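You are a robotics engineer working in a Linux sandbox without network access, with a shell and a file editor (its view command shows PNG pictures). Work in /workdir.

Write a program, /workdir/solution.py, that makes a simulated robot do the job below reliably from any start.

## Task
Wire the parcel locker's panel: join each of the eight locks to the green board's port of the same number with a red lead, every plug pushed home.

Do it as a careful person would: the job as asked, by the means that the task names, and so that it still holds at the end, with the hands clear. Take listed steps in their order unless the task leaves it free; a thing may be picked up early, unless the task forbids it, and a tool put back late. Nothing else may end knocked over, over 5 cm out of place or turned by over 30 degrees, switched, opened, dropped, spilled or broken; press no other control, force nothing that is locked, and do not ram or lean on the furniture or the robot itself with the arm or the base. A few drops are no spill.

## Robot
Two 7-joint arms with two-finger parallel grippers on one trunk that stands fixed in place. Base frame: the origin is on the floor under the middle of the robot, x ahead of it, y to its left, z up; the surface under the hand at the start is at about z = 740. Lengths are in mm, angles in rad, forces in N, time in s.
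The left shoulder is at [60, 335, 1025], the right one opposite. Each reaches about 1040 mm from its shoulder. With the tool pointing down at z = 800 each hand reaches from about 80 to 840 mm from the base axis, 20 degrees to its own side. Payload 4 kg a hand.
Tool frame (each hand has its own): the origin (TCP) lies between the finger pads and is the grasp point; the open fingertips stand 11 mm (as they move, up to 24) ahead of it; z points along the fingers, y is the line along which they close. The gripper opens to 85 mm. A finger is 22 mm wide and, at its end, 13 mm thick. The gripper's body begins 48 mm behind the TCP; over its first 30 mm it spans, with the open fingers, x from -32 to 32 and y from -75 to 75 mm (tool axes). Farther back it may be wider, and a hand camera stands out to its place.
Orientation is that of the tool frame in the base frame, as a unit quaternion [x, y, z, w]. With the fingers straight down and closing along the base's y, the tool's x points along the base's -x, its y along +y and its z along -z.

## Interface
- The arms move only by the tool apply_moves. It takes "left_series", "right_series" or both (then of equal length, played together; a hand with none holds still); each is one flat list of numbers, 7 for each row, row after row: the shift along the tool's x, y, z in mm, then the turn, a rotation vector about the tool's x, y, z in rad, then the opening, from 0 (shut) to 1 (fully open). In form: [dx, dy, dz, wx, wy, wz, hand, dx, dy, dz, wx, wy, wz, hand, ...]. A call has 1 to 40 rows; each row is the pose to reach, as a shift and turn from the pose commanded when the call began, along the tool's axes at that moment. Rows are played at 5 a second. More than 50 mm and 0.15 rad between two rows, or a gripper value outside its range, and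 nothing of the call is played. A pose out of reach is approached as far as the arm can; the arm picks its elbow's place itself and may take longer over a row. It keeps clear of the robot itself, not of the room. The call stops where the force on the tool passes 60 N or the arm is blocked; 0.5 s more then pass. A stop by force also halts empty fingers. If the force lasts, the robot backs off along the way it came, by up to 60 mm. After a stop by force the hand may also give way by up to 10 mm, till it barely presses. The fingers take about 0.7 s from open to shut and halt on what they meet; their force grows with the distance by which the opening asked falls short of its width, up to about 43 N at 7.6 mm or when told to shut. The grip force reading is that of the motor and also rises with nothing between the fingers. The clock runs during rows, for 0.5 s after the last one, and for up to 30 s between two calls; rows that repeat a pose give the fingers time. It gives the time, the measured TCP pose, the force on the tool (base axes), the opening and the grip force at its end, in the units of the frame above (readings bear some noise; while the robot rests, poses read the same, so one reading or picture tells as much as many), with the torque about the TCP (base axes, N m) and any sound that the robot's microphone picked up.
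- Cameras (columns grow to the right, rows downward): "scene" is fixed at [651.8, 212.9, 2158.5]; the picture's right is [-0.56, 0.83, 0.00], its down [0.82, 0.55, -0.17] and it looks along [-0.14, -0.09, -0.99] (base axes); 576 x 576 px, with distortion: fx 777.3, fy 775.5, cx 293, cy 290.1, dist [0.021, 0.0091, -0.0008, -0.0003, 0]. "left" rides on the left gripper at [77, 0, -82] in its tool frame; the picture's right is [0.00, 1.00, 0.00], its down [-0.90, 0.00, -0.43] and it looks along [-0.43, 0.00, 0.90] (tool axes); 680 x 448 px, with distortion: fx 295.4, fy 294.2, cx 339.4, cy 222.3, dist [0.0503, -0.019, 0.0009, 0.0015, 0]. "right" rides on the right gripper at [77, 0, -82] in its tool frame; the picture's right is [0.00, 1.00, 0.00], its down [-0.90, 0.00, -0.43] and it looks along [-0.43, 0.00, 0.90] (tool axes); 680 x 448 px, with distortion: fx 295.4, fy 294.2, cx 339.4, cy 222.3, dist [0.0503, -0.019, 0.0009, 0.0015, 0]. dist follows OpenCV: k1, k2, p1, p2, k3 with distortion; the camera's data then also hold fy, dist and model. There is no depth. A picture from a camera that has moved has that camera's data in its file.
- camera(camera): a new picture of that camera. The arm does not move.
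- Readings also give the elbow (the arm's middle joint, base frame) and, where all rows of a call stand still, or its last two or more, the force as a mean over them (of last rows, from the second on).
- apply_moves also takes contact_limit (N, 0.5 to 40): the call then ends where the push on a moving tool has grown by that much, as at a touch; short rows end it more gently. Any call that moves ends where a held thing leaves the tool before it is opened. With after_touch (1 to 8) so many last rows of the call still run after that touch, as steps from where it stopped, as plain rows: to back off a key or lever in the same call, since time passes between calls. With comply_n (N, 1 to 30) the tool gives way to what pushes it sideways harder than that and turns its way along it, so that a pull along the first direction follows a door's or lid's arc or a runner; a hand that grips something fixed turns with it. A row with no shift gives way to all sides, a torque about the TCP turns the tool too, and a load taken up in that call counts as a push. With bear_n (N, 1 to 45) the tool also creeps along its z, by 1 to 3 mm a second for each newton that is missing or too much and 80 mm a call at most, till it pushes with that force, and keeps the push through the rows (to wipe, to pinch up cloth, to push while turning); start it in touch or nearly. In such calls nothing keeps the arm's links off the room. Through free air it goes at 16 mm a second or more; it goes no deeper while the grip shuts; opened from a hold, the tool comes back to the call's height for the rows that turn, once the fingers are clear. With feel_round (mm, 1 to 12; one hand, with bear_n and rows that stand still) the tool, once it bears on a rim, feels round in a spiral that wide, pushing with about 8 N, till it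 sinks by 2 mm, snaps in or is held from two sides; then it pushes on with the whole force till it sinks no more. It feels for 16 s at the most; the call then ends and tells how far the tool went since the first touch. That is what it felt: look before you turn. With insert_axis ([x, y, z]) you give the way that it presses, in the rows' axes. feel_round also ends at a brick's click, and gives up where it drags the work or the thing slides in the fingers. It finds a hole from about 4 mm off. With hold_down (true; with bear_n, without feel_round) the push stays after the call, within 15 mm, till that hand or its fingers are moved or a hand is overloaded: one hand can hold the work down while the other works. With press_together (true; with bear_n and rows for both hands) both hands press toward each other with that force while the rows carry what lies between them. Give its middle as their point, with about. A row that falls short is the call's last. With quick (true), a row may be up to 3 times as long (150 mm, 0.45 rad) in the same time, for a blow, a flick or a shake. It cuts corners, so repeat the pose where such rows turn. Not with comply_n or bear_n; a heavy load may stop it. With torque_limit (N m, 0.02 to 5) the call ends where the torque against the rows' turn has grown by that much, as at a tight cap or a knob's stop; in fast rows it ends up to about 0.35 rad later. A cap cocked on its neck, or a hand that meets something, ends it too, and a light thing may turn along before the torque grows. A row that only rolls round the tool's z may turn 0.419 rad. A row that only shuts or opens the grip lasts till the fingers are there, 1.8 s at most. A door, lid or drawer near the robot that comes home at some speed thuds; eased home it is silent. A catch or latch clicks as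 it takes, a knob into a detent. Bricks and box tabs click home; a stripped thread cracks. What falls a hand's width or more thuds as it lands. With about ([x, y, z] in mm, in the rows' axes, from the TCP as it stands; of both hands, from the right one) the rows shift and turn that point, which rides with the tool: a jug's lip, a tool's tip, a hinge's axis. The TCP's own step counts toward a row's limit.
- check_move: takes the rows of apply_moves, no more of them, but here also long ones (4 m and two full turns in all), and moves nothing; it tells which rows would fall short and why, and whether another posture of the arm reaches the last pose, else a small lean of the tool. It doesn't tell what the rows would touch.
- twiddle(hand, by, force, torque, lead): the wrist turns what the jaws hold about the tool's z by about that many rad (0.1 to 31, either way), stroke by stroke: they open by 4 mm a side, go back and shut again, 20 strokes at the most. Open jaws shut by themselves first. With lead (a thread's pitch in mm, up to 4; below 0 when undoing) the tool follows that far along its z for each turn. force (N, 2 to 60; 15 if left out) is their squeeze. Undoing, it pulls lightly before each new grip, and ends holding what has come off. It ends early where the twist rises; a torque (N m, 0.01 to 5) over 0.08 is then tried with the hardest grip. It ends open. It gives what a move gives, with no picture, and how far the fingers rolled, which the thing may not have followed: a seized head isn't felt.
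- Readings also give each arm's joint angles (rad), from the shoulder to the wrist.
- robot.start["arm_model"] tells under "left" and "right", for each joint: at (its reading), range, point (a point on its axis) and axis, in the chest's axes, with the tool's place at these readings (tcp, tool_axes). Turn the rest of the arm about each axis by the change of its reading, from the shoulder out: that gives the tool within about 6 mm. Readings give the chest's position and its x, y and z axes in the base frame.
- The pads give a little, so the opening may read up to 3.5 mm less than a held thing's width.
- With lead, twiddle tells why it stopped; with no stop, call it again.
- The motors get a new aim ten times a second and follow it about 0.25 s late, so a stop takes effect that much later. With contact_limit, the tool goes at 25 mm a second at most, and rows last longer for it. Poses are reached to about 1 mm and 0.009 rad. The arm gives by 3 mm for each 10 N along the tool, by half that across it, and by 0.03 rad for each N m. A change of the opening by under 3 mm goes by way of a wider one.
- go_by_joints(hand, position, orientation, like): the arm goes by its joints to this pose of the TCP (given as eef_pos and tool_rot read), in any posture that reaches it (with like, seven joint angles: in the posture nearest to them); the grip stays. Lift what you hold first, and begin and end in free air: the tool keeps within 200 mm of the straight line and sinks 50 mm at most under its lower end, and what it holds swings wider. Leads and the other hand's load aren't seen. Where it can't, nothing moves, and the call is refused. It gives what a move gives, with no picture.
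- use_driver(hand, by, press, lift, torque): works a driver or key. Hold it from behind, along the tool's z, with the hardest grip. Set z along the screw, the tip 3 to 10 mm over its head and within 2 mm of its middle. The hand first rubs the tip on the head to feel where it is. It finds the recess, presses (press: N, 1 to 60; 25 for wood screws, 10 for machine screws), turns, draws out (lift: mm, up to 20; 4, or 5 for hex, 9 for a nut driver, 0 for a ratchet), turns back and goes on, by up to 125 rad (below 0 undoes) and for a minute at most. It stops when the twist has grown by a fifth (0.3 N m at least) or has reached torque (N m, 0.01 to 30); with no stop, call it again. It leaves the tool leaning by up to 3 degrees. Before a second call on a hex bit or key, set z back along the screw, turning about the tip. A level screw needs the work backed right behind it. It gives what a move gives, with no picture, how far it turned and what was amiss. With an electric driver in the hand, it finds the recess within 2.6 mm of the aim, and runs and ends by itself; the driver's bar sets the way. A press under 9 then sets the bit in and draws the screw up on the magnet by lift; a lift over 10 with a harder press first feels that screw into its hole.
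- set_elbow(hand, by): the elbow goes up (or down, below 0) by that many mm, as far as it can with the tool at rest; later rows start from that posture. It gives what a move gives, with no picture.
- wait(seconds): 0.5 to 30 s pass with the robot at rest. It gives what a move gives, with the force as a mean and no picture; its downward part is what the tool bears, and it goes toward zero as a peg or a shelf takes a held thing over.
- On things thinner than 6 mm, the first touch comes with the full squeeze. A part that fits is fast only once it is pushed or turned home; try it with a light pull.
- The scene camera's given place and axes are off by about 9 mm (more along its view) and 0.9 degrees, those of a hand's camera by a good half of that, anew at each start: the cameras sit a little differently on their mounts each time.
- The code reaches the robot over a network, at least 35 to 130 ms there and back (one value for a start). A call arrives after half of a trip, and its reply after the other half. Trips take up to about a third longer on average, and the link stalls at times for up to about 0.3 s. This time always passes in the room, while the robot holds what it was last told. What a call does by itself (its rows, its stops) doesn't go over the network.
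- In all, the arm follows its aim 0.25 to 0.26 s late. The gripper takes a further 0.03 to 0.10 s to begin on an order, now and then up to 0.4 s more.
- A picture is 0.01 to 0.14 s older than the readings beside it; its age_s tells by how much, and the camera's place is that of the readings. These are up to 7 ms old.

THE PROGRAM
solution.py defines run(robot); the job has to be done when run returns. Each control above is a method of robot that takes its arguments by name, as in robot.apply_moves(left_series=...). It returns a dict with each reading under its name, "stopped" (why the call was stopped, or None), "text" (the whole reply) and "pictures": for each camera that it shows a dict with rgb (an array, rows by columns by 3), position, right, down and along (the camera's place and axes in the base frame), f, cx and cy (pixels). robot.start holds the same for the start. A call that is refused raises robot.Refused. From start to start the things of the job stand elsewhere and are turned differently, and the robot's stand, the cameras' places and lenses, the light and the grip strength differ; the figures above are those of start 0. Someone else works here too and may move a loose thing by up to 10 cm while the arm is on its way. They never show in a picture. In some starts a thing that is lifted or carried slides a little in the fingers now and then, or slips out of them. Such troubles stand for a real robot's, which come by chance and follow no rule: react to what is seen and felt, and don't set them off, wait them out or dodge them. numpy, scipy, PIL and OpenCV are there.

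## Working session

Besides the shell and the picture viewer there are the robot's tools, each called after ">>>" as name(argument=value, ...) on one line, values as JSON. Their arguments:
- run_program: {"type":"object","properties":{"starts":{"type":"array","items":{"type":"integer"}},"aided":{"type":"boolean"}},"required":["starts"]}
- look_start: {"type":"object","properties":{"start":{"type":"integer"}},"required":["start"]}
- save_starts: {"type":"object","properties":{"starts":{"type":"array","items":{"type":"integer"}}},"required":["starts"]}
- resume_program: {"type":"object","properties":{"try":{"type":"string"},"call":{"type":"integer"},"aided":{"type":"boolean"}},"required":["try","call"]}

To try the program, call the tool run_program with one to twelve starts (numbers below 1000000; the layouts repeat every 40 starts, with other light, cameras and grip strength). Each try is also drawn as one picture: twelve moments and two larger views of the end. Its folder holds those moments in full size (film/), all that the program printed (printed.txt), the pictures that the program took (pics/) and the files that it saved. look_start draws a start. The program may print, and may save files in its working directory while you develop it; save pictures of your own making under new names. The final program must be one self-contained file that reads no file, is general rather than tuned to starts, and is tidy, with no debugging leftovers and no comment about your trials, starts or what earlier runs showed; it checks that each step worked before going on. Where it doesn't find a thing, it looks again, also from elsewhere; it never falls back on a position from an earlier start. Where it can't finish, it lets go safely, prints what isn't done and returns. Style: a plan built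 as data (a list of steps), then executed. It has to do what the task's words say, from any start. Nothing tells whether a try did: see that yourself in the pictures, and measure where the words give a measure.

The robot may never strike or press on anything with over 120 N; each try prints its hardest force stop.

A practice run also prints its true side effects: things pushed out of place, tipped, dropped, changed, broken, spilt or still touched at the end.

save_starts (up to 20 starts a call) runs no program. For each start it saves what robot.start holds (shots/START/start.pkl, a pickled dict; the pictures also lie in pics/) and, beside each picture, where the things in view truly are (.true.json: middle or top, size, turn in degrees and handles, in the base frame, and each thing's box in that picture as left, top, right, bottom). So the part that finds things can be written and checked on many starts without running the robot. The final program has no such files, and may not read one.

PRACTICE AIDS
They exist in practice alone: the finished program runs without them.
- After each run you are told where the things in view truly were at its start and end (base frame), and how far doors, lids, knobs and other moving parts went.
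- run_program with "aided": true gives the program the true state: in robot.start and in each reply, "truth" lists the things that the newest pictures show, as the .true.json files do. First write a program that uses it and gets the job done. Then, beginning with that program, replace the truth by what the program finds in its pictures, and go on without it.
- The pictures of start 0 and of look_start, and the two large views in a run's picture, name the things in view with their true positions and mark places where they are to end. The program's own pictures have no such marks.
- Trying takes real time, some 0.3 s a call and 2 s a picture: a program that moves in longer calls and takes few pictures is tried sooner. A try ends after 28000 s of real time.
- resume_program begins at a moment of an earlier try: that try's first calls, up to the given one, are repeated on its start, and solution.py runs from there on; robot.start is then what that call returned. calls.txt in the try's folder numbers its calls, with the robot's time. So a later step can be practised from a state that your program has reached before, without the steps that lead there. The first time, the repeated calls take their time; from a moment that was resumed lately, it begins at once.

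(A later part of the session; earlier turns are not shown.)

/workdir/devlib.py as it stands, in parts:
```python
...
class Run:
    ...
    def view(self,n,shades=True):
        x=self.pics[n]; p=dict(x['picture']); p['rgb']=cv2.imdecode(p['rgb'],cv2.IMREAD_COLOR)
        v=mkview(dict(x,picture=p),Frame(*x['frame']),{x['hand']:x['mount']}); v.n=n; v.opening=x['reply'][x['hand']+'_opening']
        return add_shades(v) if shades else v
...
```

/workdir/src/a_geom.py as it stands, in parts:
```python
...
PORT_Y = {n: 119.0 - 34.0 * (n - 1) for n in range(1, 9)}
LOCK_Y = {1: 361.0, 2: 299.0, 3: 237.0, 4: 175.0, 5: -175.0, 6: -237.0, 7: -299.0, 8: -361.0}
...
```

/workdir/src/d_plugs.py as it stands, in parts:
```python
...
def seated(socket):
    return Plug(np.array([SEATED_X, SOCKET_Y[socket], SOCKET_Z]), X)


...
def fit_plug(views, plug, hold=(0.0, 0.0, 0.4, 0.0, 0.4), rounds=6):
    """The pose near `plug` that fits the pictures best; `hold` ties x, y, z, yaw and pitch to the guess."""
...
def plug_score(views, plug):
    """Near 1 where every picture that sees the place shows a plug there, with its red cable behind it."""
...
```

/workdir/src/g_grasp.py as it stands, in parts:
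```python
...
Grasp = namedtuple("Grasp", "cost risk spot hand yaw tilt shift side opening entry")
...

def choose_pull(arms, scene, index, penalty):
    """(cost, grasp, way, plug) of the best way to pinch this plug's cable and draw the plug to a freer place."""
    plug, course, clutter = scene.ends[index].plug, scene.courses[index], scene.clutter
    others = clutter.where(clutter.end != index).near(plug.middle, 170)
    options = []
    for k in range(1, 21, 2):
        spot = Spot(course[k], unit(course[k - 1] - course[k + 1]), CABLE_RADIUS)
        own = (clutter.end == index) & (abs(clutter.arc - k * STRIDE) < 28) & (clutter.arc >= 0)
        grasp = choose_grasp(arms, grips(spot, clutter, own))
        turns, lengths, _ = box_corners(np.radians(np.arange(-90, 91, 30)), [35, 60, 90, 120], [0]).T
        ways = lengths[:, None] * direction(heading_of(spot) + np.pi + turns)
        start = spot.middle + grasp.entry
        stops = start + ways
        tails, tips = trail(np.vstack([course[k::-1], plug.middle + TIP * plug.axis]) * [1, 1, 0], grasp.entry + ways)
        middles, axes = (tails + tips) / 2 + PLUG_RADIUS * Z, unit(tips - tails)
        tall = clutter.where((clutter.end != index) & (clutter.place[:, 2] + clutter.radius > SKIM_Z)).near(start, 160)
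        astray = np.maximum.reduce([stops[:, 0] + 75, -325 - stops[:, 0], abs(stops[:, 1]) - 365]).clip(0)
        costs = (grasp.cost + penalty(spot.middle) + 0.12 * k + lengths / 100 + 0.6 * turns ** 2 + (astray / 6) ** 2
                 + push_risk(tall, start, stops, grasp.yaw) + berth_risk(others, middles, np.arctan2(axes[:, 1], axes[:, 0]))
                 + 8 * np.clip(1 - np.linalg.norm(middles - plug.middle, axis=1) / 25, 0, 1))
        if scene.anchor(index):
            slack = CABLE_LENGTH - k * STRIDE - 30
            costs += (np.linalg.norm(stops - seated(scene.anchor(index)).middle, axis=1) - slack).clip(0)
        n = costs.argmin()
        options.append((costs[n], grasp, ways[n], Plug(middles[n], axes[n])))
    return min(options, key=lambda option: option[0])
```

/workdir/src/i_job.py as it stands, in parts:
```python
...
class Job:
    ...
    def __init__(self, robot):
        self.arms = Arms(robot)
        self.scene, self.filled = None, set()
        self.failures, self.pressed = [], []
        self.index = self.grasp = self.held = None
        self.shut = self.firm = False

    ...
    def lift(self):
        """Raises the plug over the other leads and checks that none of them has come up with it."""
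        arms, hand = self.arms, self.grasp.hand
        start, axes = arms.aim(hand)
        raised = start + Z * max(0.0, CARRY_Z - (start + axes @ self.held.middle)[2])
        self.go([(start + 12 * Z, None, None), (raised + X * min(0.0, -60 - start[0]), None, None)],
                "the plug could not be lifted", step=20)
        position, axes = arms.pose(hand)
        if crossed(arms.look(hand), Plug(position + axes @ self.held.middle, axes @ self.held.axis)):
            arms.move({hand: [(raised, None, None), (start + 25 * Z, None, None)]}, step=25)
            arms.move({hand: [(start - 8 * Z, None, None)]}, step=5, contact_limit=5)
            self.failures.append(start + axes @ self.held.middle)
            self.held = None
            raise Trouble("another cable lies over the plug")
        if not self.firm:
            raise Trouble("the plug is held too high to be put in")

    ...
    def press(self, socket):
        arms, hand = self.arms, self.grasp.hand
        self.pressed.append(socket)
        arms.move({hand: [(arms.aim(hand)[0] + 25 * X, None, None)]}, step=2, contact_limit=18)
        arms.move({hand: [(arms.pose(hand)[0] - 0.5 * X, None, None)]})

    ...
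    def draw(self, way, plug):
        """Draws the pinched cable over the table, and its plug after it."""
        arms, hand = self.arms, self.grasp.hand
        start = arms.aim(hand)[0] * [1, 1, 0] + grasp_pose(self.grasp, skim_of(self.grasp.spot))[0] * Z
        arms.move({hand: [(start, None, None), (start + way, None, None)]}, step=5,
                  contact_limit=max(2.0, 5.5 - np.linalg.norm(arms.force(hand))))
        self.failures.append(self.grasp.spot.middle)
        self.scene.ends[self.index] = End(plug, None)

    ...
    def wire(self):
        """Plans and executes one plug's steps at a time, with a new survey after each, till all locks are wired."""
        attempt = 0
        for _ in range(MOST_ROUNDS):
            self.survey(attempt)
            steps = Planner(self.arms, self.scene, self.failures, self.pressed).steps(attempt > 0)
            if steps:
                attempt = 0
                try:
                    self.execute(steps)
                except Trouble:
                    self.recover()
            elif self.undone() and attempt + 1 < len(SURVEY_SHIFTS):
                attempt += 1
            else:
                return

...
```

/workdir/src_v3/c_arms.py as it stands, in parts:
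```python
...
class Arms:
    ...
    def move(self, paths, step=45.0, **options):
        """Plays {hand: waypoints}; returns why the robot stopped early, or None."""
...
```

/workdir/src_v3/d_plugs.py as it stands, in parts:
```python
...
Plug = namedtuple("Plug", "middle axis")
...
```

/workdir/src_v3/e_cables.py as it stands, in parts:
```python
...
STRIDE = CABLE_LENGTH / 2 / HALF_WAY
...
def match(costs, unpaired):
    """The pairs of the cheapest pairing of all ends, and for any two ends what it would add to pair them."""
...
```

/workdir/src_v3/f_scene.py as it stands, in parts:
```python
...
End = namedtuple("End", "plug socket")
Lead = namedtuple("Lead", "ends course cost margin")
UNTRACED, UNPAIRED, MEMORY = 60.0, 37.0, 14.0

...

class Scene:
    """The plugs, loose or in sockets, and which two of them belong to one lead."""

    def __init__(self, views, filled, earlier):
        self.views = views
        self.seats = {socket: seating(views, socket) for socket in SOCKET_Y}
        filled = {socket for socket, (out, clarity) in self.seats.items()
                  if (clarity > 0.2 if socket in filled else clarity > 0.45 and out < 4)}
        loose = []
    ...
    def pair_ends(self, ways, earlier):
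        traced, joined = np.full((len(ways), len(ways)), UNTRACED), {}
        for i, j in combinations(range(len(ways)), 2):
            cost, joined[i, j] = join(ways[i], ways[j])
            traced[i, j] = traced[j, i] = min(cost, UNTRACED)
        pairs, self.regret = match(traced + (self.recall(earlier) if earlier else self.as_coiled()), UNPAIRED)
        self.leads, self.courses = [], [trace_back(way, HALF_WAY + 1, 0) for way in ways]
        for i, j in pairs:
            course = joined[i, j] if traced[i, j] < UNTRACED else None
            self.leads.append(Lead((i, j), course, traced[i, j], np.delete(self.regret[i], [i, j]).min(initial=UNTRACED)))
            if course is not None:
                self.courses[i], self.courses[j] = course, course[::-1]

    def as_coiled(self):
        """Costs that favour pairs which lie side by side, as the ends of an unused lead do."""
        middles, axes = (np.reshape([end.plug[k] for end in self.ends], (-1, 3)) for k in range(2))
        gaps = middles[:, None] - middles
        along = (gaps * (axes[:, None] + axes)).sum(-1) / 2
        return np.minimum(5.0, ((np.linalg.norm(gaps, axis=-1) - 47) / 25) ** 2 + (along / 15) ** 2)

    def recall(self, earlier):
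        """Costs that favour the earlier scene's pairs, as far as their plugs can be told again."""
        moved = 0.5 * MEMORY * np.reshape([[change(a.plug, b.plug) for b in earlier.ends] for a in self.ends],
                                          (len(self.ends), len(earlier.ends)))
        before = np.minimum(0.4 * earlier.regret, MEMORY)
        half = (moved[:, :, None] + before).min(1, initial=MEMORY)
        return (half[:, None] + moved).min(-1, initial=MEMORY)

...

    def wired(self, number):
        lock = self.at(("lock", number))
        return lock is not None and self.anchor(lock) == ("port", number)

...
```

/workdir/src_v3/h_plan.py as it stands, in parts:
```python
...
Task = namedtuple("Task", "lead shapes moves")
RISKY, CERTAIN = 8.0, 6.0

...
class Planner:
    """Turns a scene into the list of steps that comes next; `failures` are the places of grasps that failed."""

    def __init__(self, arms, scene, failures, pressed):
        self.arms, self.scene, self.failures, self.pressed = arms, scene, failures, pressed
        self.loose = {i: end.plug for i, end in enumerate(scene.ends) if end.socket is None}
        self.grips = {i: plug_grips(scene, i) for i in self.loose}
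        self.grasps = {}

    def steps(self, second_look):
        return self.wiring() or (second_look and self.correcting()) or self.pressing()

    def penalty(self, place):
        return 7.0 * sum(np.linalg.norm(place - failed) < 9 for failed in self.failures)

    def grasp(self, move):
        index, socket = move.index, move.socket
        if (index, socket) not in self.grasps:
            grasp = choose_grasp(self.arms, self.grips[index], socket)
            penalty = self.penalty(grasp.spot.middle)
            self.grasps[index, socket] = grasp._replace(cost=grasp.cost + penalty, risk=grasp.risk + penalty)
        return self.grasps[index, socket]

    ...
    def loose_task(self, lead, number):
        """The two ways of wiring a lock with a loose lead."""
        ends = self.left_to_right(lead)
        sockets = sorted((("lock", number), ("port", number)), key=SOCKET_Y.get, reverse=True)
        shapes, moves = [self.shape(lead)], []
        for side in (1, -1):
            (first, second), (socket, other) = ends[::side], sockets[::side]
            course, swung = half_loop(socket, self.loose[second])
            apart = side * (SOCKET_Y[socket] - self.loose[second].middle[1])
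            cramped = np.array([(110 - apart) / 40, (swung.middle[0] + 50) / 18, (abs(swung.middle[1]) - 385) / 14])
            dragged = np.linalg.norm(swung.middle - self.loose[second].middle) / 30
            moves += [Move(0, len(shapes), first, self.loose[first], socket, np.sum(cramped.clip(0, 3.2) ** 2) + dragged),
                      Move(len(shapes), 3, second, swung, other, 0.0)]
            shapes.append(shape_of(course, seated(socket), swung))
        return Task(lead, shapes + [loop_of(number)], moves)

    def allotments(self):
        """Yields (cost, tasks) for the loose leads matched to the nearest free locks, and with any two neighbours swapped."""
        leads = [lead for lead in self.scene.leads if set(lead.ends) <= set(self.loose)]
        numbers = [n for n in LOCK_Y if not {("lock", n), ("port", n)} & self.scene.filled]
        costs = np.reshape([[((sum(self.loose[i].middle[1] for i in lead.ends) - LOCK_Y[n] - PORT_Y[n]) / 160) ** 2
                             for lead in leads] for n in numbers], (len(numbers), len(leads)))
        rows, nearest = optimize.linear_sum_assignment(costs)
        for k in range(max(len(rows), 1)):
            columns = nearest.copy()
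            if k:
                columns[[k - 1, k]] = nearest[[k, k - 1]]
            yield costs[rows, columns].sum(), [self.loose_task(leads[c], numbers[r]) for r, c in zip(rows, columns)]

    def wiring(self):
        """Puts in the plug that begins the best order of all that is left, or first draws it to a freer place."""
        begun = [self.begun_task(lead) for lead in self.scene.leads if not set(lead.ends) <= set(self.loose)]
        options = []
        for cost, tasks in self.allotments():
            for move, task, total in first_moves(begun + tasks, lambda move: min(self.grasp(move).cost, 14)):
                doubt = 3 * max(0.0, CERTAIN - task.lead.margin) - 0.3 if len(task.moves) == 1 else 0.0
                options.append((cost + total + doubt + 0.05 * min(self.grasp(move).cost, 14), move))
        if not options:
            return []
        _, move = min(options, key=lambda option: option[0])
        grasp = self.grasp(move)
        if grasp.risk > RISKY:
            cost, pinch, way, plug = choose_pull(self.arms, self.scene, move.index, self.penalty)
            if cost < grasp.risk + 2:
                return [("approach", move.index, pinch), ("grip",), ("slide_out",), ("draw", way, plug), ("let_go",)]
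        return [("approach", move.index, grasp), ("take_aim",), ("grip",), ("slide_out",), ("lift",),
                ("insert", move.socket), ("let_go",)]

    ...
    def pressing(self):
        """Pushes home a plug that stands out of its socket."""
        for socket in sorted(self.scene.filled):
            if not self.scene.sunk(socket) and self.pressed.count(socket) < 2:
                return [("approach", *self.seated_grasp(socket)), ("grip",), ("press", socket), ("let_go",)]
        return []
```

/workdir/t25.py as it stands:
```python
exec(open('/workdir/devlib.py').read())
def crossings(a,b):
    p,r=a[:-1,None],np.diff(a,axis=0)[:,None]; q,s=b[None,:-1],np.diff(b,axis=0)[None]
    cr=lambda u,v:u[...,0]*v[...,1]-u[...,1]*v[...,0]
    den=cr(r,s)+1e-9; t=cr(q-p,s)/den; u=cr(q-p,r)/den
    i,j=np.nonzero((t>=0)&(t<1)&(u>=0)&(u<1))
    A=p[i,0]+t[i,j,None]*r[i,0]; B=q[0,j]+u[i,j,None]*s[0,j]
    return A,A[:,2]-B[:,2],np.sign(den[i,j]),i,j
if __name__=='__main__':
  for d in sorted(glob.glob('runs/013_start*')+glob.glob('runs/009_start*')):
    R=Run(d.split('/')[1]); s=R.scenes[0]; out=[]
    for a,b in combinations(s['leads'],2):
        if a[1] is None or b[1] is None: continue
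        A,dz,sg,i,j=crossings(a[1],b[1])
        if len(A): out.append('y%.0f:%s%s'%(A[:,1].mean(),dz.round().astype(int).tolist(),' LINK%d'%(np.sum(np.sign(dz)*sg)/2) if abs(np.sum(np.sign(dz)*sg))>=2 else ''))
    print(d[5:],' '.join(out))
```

```bash
cd /workdir && cat > t26.py <<'EOF'
exec(open('/workdir/devlib.py').read())
import re
from t25 import crossings
for d in sorted(glob.glob('runs/'+sys.argv[1])):
    R=Run(d.split('/')[1]); txt=open(d+'/dev.txt').read()
    draws=re.findall(r'DRAW \[(.*?)\] \[(.*?)\]\n(.*)',txt); n=0
    for x in R.L:
        if x['kind']=='take' and x['grasp'][2][2]<3:
            if n>=len(draws): break
            k=x['scene']; s=R.scenes[k]; i=x['index']; p=Plug(*s['ends'][i][0]); way=np.array(draws[n][0].split(),float); pred=np.array(draws[n][1].split(),float); stop='STOP' if 'stopped' in draws[n][2] else ''; n+=1
            G=Grasp(*x['grasp']); c=s['courses'][i]; kk=int(np.argmin(np.linalg.norm(c-G.spot[0],axis=1)))
            t=R.scenes[k+1]; olds=[q[0] for j,(q,so) in enumerate(s['ends']) if j!=i]
            cand=[Plug(*q) for q,so in t['ends'] if not so and min(np.linalg.norm(q[0]-o) for o in olds)>6]
            q=min(cand,key=lambda q:np.linalg.norm(q.middle-pred)) if cand else None
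            lk=[]
            for l in s['leads']:
                if i not in l[0] and l[1] is not None:
                    A,dz,sg,ii,jj=crossings(c,l[1])
                    if len(A): lk+= [(int(a),int(round(b))) for a,b in zip(ii,dz) if a<kk+8]
            anch=[s['ends'][sum(l[0])-i][1] for l in s['leads'] if i in l[0]]
            print(d[9:],'S%d'%k,'A' if anch and anch[0] else '-',p.middle[:2].round(),'k',kk,'len %.0f'%np.linalg.norm(way),'ent',G.entry[:2],'pred %.0f'%np.linalg.norm((pred-p.middle)[:2]),'got %.0f miss %.0f'%(np.linalg.norm((q.middle-p.middle)[:2]),np.linalg.norm((q.middle-pred)[:2])) if q else 'lost',stop,sorted(lk))
EOF
python3 t26.py '013_start*'
```

```text
start11 S14 A [-88.  16.] k 11 len 120 ent [0. 0.] pred 95 got 87 miss 8  [(1, 0), (6, -2)]
start11 S16 A [-139.  217.] k 5 len 90 ent [0. 0.] pred 85 got 76 miss 63  [(0, -8)]
start12 S16 A [-145.  -93.] k 5 len 90 ent [0. 0.] pred 87 got 93 miss 27  [(2, 3)]
start13 S7 - [-171.  124.] k 3 len 60 ent [0. 0.] pred 56 got 58 miss 34  []
start13 S12 A [-157.   71.] k 9 len 120 ent [0. 0.] pred 119 got 108 miss 18  [(3, -3)]
start13 S14 - [-156. -102.] k 5 len 90 ent [0. 0.] pred 90 got 84 miss 58  []
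start13 S16 A [-133. -184.] k 13 len 120 ent [0. 0.] pred 119 got 106 miss 15  [(1, 4), (6, -6)]
start14 S12 - [-54.  57.] k 9 len 120 ent [0. 0.] pred 112 got 123 miss 74  []
start14 S20 A [-40. -57.] k 19 len 35 ent [0. 0.] pred 26 got 25 miss 15  [(4, -6)]
start14 S21 A [-65. -57.] k 19 len 35 ent [0. 0.] pred 33 got 25 miss 13  [(1, -6), (5, -3), (12, -4)]
start14 S22 A [-71. -33.] k 19 len 35 ent [0. 0.] pred 33 got 37 miss 17  [(3, -6), (9, -10)]
start15 S15 A [-105.  299.] k 3 len 120 ent [0. 0.] pred 103 got 4 miss 107  [(9, -5)]
start16 S12 A [  -4. -167.] k 15 len 120 ent [  0. -12.] pred 85 got 26 miss 63 STOP []
start16 S14 - [-67.  21.] k 5 len 90 ent [0. 0.] pred 57 got 90 miss 72  [(9, -5)]
start16 S16 A [-149. -162.] k 9 len 120 ent [0. 0.] pred 113 got 111 miss 33  [(5, -6), (14, 3)]
start17 S15 A [-137.  287.] k 9 len 120 ent [0. 0.] pred 112 got 130 miss 64  [(6, -5)]
start18 S7 - [-119.   70.] k 3 len 120 ent [0. 0.] pred 103 got 97 miss 40 STOP [(10, -4)]
start18 S10 - [-182.  141.] k 3 len 90 ent [0. 0.] pred 89 got 75 miss 37  []
start18 S21 A [-49.  -9.] k 11 len 35 ent [0. 0.] pred 23 got 324 miss 301  [(2, -1), (8, 0), (17, 4)]
start19 S15 A [-128.  253.] k 3 len 120 ent [-6.  0.] pred 121 got 30 miss 91 STOP [(8, -7)]
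start19 S17 A [-93. 144.] k 13 len 120 ent [0. 0.] pred 99 got 107 miss 76  [(5, 7), (15, 3)]
start20 S14 A [-85.  13.] k 11 len 120 ent [0. 0.] pred 104 got 103 miss 3  [(1, 2), (6, -1)]
start20 S16 A [-113.  274.] k 11 len 120 ent [0. 0.] pred 62 got 30 miss 34  [(1, -2), (7, -4)]
start21 S13 A [-119.  239.] k 5 len 120 ent [0. 0.] pred 74 got 76 miss 54 STOP [(0, 3), (10, -3)]
start23 S12 A [-37. 101.] k 9 len 120 ent [0. 0.] pred 114 got 108 miss 46  [(1, -25), (4, -2), (14, 3)]
start23 S17 A [-144.   32.] k 13 len 120 ent [0. 0.] pred 119 got 105 miss 15  [(1, -5), (9, -4)]
start23 S18 A [-197.  123.] k 3 len 35 ent [0. 0.] pred 34 got 63 miss 68  []
```

```bash
cd /workdir && cat > ed.py <<'EOF'
def edit(p,*pairs):
    s=open(p).read()
    for a,b in pairs:
        assert s.count(a)==1,a
        s=s.replace(a,b)
    open(p,'w').write(s)
EOF
python3 - <<'EOF'
from ed import edit
edit('src/f_scene.py',
("UNTRACED, UNPAIRED, MEMORY = 60.0, 37.0, 14.0","UNTRACED, UNPAIRED, KNOWN, MEMORY, CERTAIN = 60.0, 37.0, 30.0, 14.0, 6.0"),
("""        pairs, self.regret = match(traced + (self.recall(earlier) if earlier else self.as_coiled()), UNPAIRED)
""","""        pairs, self.regret = match(self.recall(traced, earlier) if earlier else traced + self.as_coiled(), UNPAIRED)
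"""),
('''    def recall(self, earlier):
        """Costs that favour the earlier scene's pairs, as far as their plugs can be told again."""
''','''    def recall(self, traced, earlier):
        """The costs, eased for the earlier scene's pairs as far as their plugs can be told again."""
        costs = traced.copy()
        for lead in earlier.leads:
            sockets = {earlier.ends[i].socket for i in lead.ends}
            if sockets <= self.filled and lead.margin > CERTAIN:
                i, j = map(self.at, sockets)
                costs[i, j] = costs[j, i] = min(costs[i, j], KNOWN)
'''),
("        return (half[:, None] + moved).min(-1, initial=MEMORY)","        return costs + (half[:, None] + moved).min(-1, initial=MEMORY)"),
('''class Scene:''','''def hook(first, second):
    """The first point's index on the first course from which it winds round the second, over and under; or None."""
    def cross(a, b):
        return a[..., 0] * b[..., 1] - a[..., 1] * b[..., 0]

    a, b, gap = np.diff(first, axis=0)[:, None], np.diff(second, axis=0), second[:-1] - first[:-1, None]
    area = cross(a, b) + 1e-9
    s, t = cross(gap, b) / area, cross(gap, a) / area
    rise = gap[..., 2] + t * b[:, 2] - s * a[..., 2]
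    windings = ((s >= 0) & (s < 1) & (t >= 0) & (t < 1)) * np.sign(area) * np.clip(rise / 3, -1, 1)
    total = windings.sum()
    return int(np.argmax((windings * total > 0).any(1))) if abs(total) > 1.3 else None


class Scene:'''),
('''    def wired(self, number):''','''    def hooks(self, index):
        """The places on this plug's course, as indices, where its cable is hooked round another lead."""
        found = (hook(self.courses[index], lead.course) for lead in self.leads if index not in lead.ends and lead.course is not None)
        return [k for k in found if k is not None]

    def wired(self, number):'''))
edit('src/h_plan.py',
("RISKY, CERTAIN = 8.0, 6.0","RISKY = 8.0"),
("""            dragged = np.linalg.norm(swung.middle - self.loose[second].middle) / 30
""","""            hauled = [np.linalg.norm(self.scene.courses[first][k] - seated(socket).middle) - k * STRIDE for k in self.hooks[first]]
            dragged = np.linalg.norm(swung.middle - self.loose[second].middle) / 30 + max([0.0] + hauled) / 20
"""),
("""        costs = np.reshape([[((sum(self.loose[i].middle[1] for i in lead.ends) - LOCK_Y[n] - PORT_Y[n]) / 160) ** 2
                             for lead in leads] for n in numbers], (len(numbers), len(leads)))
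""","""        costs = np.reshape([[self.remoteness(lead, n) for lead in leads] for n in numbers], (len(numbers), len(leads)))
"""),
('''    def allotments(self):''','''    def remoteness(self, lead, number):
        """The cost of taking a loose lead sideways to a lock; it is higher for a lead that is hooked round another."""
        way = (sum(self.loose[i].middle[1] for i in lead.ends) - LOCK_Y[number] - PORT_Y[number]) / 2
        return (way / (40 if self.hooks[lead.ends[0]] else 80)) ** 2

    def allotments(self):'''),
('''    """Turns a scene into the list of steps that comes next; `failures` are the places of grasps that failed."""

    def __init__(self, arms, scene, failures, pressed):
        self.arms, self.scene, self.failures, self.pressed = arms, scene, failures, pressed
''','''    """Turns a scene into the list of steps that comes next."""

    def __init__(self, arms, scene, history):
        self.arms, self.scene, self.history = arms, scene, history
'''),
("        self.grasps = {}\n","        self.hooks = {i: scene.hooks(i) for i in self.loose}\n        self.grasps = {}\n"),
("for failed in self.failures)","for failed in self.history.failed)"),
("self.pressed.count(socket)","self.history.pressed.count(socket)"),
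("""            cost, pinch, way, plug = choose_pull(self.arms, self.scene, move.index, self.penalty)
            if cost < grasp.risk + 2:
""","""            tried = sum(np.linalg.norm(move.plug.middle - place) < 40 for place in self.history.drawn)
            cost, pinch, way, plug = choose_pull(self.arms, self.scene, move.index, self.penalty, 35 + 30 * min(tried, 2))
            if cost + 2 * tried < grasp.risk + 2:
"""),
("""RISKY = 8.0""","""# Where grasps have failed, where plugs lay when their cables were drawn, and the sockets whose plugs were pressed.
History = namedtuple("History", "failed drawn pressed")
RISKY = 8.0"""))
edit('src/g_grasp.py',
("def choose_pull(arms, scene, index, penalty):","def choose_pull(arms, scene, index, penalty, least):"),
("[35, 60, 90, 120], [0]).T","np.linspace(least, 125, 4), [0]).T"))
edit('src/i_job.py',
("        self.failures, self.pressed = [], []\n","        self.history = History([], [], [])\n"),
("self.failures.append(start + axes","self.history.failed.append(start + axes"),
("        self.pressed.append(socket)","        self.history.pressed.append(socket)"),
("""        self.failures.append(self.grasp.spot.middle)
        self.scene.ends[self.index] = End(plug, None)""","""        self.history.failed.append(self.grasp.spot.middle)
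        self.history.drawn.append(self.scene.ends[self.index].plug.middle)
        self.scene.ends[self.index] = End(plug, None)"""),
("""        self.failures.append(self.grasp.spot.middle)
        if self.held""","""        self.history.failed.append(self.grasp.spot.middle)
        if self.held"""),
("self.scene, self.failures, self.pressed)","self.scene, self.history)"))
EOF
grep -n "Planner\|def scene_of" -A6 t14.py | head -60
cat > t27.py <<'EOF'
exec(open('/workdir/devlib.py').read())
S=[]
for d in sorted(glob.glob('runs/013_start*')):
    R=Run(d.split('/')[1])
    for x in R.L:
        if x['kind']=='take' and x['grasp'][2][2]>3 and not R.scenes[x['scene']]['ends'][x['index']][1] and x['next'] in R.pics and x['scene']>6:
            if R.pics[x['next']]['reply'][x['grasp'][3]+'_opening']>10: continue
            close=R.view(x['next']); p=Plug(*x['grasp'][2][:2]); seen=fit_plug([close],p,hold=(0,0,200,0,200)); sc=plug_score([close],seen); dd=np.linalg.norm(seen.middle-p.middle)
            S.append((sc,dd))
            if sc<0.6 or dd>3: print(d[5:],x['scene'],p.middle.round(),'score %.2f moved %.1f'%(sc,dd))
print(np.percentile(S,[2,10,50,90,98],axis=0).T)
EOF
python3 t27.py
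```

```text
2:def scene_of(R,k):
3-    s=R.scenes[k]; S=Scene.__new__(Scene)
4-    S.ends=[End(Plug(*p),so) for p,so in s['ends']]; S.leads=[Lead(*l) for l in s['leads']]; S.courses=s['courses']; S.regret=s['regret']
5-    S.filled={e.socket for e in S.ends if e.socket}; S.clutter=S.gather(); S.seats={so:(-1,1) for so in SOCKET_Y}
6-    return S,FA(Frame(*R.pics[s['pics'][0]]['frame']))
7-def rollout(S,A,verbose=True):
8-    out=[]; risks=[]
--
10:        P=Planner(A,S,[],[]); 
11-
12-        import devlib; devlib.RISKY=1e9; st=P.wiring()
13-        if not st: break
14-        i,g,so=st[0][1],st[0][2],st[5][1]; j=S.partner(i); lead=S.lead_of(i)
15-        out.append('%s%d:%.0f'%(so[0][0].upper(),so[1],g.risk)); risks.append(g.risk)
16-        if S.ends[j].socket: c=loop_of(so[1])[:50]; c=c if so[0]=='lock' else c[::-1]
013_start14 19 [-376.  -46.   24.] score -0.00 moved 5.2
013_start18 22 [-371.   27.   11.] score -0.00 moved 0.3
013_start18 27 [-359.   41.   48.] score 0.00 moved 5.8
013_start18 28 [-366.   36.   32.] score 0.00 moved 5.1
013_start18 31 [-413.  454.   11.] score -0.14 moved 3.7
013_start18 32 [-366.   32.   24.] score 0.01 moved 4.6
013_start18 35 [-413.  452.    6.] score -0.16 moved 0.5
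013_start18 38 [-412.  453.   11.] score -0.14 moved 4.2
013_start18 39 [-363.   49.   48.] score 0.00 moved 5.1
013_start21 16 [-108.  109.    8.] score 0.48 moved 2.5
[[-0.08  0.73  0.84  0.86  0.86]
 [ 0.15  0.22  0.56  1.46  5.11]]
```

```bash
cd /workdir && ls && wc -l src/*.py dev.py && cat build.sh && cat dev.py
```

```text
__pycache__
a.py
brief.sh
build.sh
data2.pkl
data2.py
dev.py
devlib.py
ed.py
exp.py
geo.py
mont.py
o0.txt
o1.txt
o2.txt
odd.py
pics
pix.pkl
runs
seat.pkl
shots
show.py
showg.py
solution.py
src
src_old
src_v1
src_v2
src_v3
start0
t1.py
t10.py
t11.py
t12.py
t13.py
t14.py
t15.py
t16.py
t17.py
t18.py
t19.py
t2.py
t20.py
t21.py
t22.py
t23.py
t24.py
t25.py
t26.py
t27.py
t3.py
t4.py
t5.py
t6.py
t7.py
t8.py
t9.py
v
x_off.py
x_yaw.py
  137 src/a_geom.py
  144 src/b_panel.py
  123 src/c_arms.py
  185 src/d_plugs.py
  124 src/e_cables.py
  154 src/f_scene.py
  212 src/g_grasp.py
  231 src/h_plan.py
  266 src/i_job.py
   75 dev.py
 1651 total
cd /workdir; cat src/*.py dev.py $1 > solution.py; python3 -m py_compile solution.py && echo built


import pickle, time, os, traceback
np.set_printoptions(precision=1, suppress=True, linewidth=250)
_f=open('dev.txt','a'); _n=[0]; _calls=[0]
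def D(*a): print(*a,file=_f,flush=True)
def _dump(x):
    with open('log.pkl','ab') as f: pickle.dump(x,f)
_listen=Arms.listen
def _li(self,reply):
    _calls[0]+=1; self._last=reply; return _listen(self,reply)
Arms.listen=_li
_move=Arms.move
def _m(self,paths,*aa,**k):
    r=_move(self,paths,*aa,**k)
    if len(paths)==1 or r:
      for h in paths:
        p,a=self.pose(h); q,b=self.aim(h)
        D(f"  c{_calls[0]} t={self.reply['time']} {h[0]}",p,'e',(p-q),'r',(1000*Rotation.from_matrix(a@b.T).as_rotvec()).round().astype(int),'F',self.force(h),'o',self.opening(h),self.reply[h+'_grasp_force'],(r or '')[:60],*(['q',np.round(self.reply[h+'_joint angles'],1)] if r and 'contact' not in r and 'touch' not in r else []))
    extra=[l for l in self.reply['text'].split('\n') if not l.startswith(('left_','right_','chest','time','left joints','right joints','stopped in row'))]
    if extra: D('   >>',extra)
    return r
Arms.move=_m
_unw=Arms.unwind
def _u(self,h,w):
    q=self.reply[h+'_joint angles']; r=_unw(self,h,w); D('unwind',h,r,np.round(q,1),np.round(self.reply[h+'_joint angles'],1),self.reply['time']); return r
Arms.unwind=_u
_look=Arms.look
def _l(self,h,*a,**k):
    v=_look(self,h,*a,**k); p=dict(self._last['pictures'][h]); p['rgb']=cv2.imencode('.png',np.asarray(p['rgb']),[cv2.IMWRITE_PNG_COMPRESSION,1])[1]
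    _dump(dict(kind='pic',n=_n[0],call=_calls[0],hand=h,picture=p,mount=self.mount[h],frame=(a[0] if a else self.frame).values,reply={k:x for k,x in self.reply.items() if k!='pictures'}))
    v.n=_n[0]; _n[0]+=1
    if self.grip[h]<80: D('  pic',v.n,h)
    return v
Arms.look=_l
_si=Scene.__init__; _ns=[0]
def _s(self,views,filled,earlier,*a,**k):
    t=time.process_time(); _si(self,views,filled,earlier,*a,**k)
    nm=lambda i:(self.ends[i].socket[0][0].upper()+str(self.ends[i].socket[1])) if self.ends[i].socket else '%d(%.0f,%.0f,%.0f|%.0f)'%(i,*self.ends[i].plug.middle,np.degrees(heading_of(self.ends[i].plug)))
    D(f'SCENE {_ns[0]} c{_calls[0]} pics {views[0].n}..{views[-1].n} ends {len(self.ends)} dt {time.process_time()-t:.0f}','FILLDIFF %s'%(set(filled)^self.filled) if set(filled)!=self.filled else '',' ; '.join(f'{nm(l.ends[0])}-{nm(l.ends[1])} {l.cost:.0f}/{l.margin:.0f}' for l in self.leads))
    _dump(dict(kind='scene',k=_ns[0],pics=[v.n for v in views],filled=set(filled),ends=[(tuple(e.plug),e.socket) for e in self.ends],leads=[tuple(l) for l in self.leads],regret=self.regret,courses=self.courses)); _ns[0]+=1
Scene.__init__=_s
def _wrap(name):
    f=getattr(Job,name)
    def g(self,*a,**k):
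        if name=='approach':
            G=a[1]; p=G.spot
            D(f'TAKE c{_calls[0]} {a[0]}','CABLE' if p.radius<3 else '',p.middle,'hd %.0f pt %.0f'%(np.degrees(heading_of(p)),np.degrees(np.arcsin(p.axis[2]))),'cost %.1f risk %.1f %s yaw %.0f tilt %.0f sh %.1f side %.0f open %.0f'%(G.cost,G.risk,G.hand[0],np.degrees(G.yaw),np.degrees(G.tilt),G.shift,G.side,G.opening),G.entry[:2] if G.entry.any() else '')
            _dump(dict(kind='take',scene=_ns[0]-1,index=a[0],grasp=tuple(G._replace(spot=tuple(p))),next=_n[0]))
        elif name=='lift': _dump(dict(kind='held',held=tuple(self.held),next=_n[0]))
        elif name=='insert': D('INSERT',a[0],self.held.middle,(self.held.axis*100))
        elif name=='draw': D('DRAW',a[0],a[1].middle)
        else: D(name.upper(),*a)
        return f(self,*a,**k)
    setattr(Job,name,g)
for _x in 'approach lift insert draw press unplug lay_down'.split(): _wrap(_x)
_steps=Planner.steps
def _st(self,*a):
    t=time.process_time(); r=_steps(self,*a); D('  plan dt %.1f'%(time.process_time()-t),'out',{s[0][0]+str(s[1]):self.scene.seats[s][0] for s in self.scene.filled if self.scene.seats[s][0]>-0.6}); return r
Planner.steps=_st
_ti=Trouble.__init__
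class _Abort(BaseException): pass
_nt=[0]
def _tr(self,*a):
    D('TROUBLE',f'c{_calls[0]}',*a); _ti(self,*a); _nt[0]+=1
    if _nt[0]>12: raise _Abort()
MOST_ROUNDS=42
Trouble.__init__=_tr
_run=run
def run(robot):
    t=time.time()
    try: _run(robot)
    except _Abort: D('ABORT'); print('aborted')
    except BaseException: D(traceback.format_exc()); raise
    D('END real',round(time.time()-t))
```

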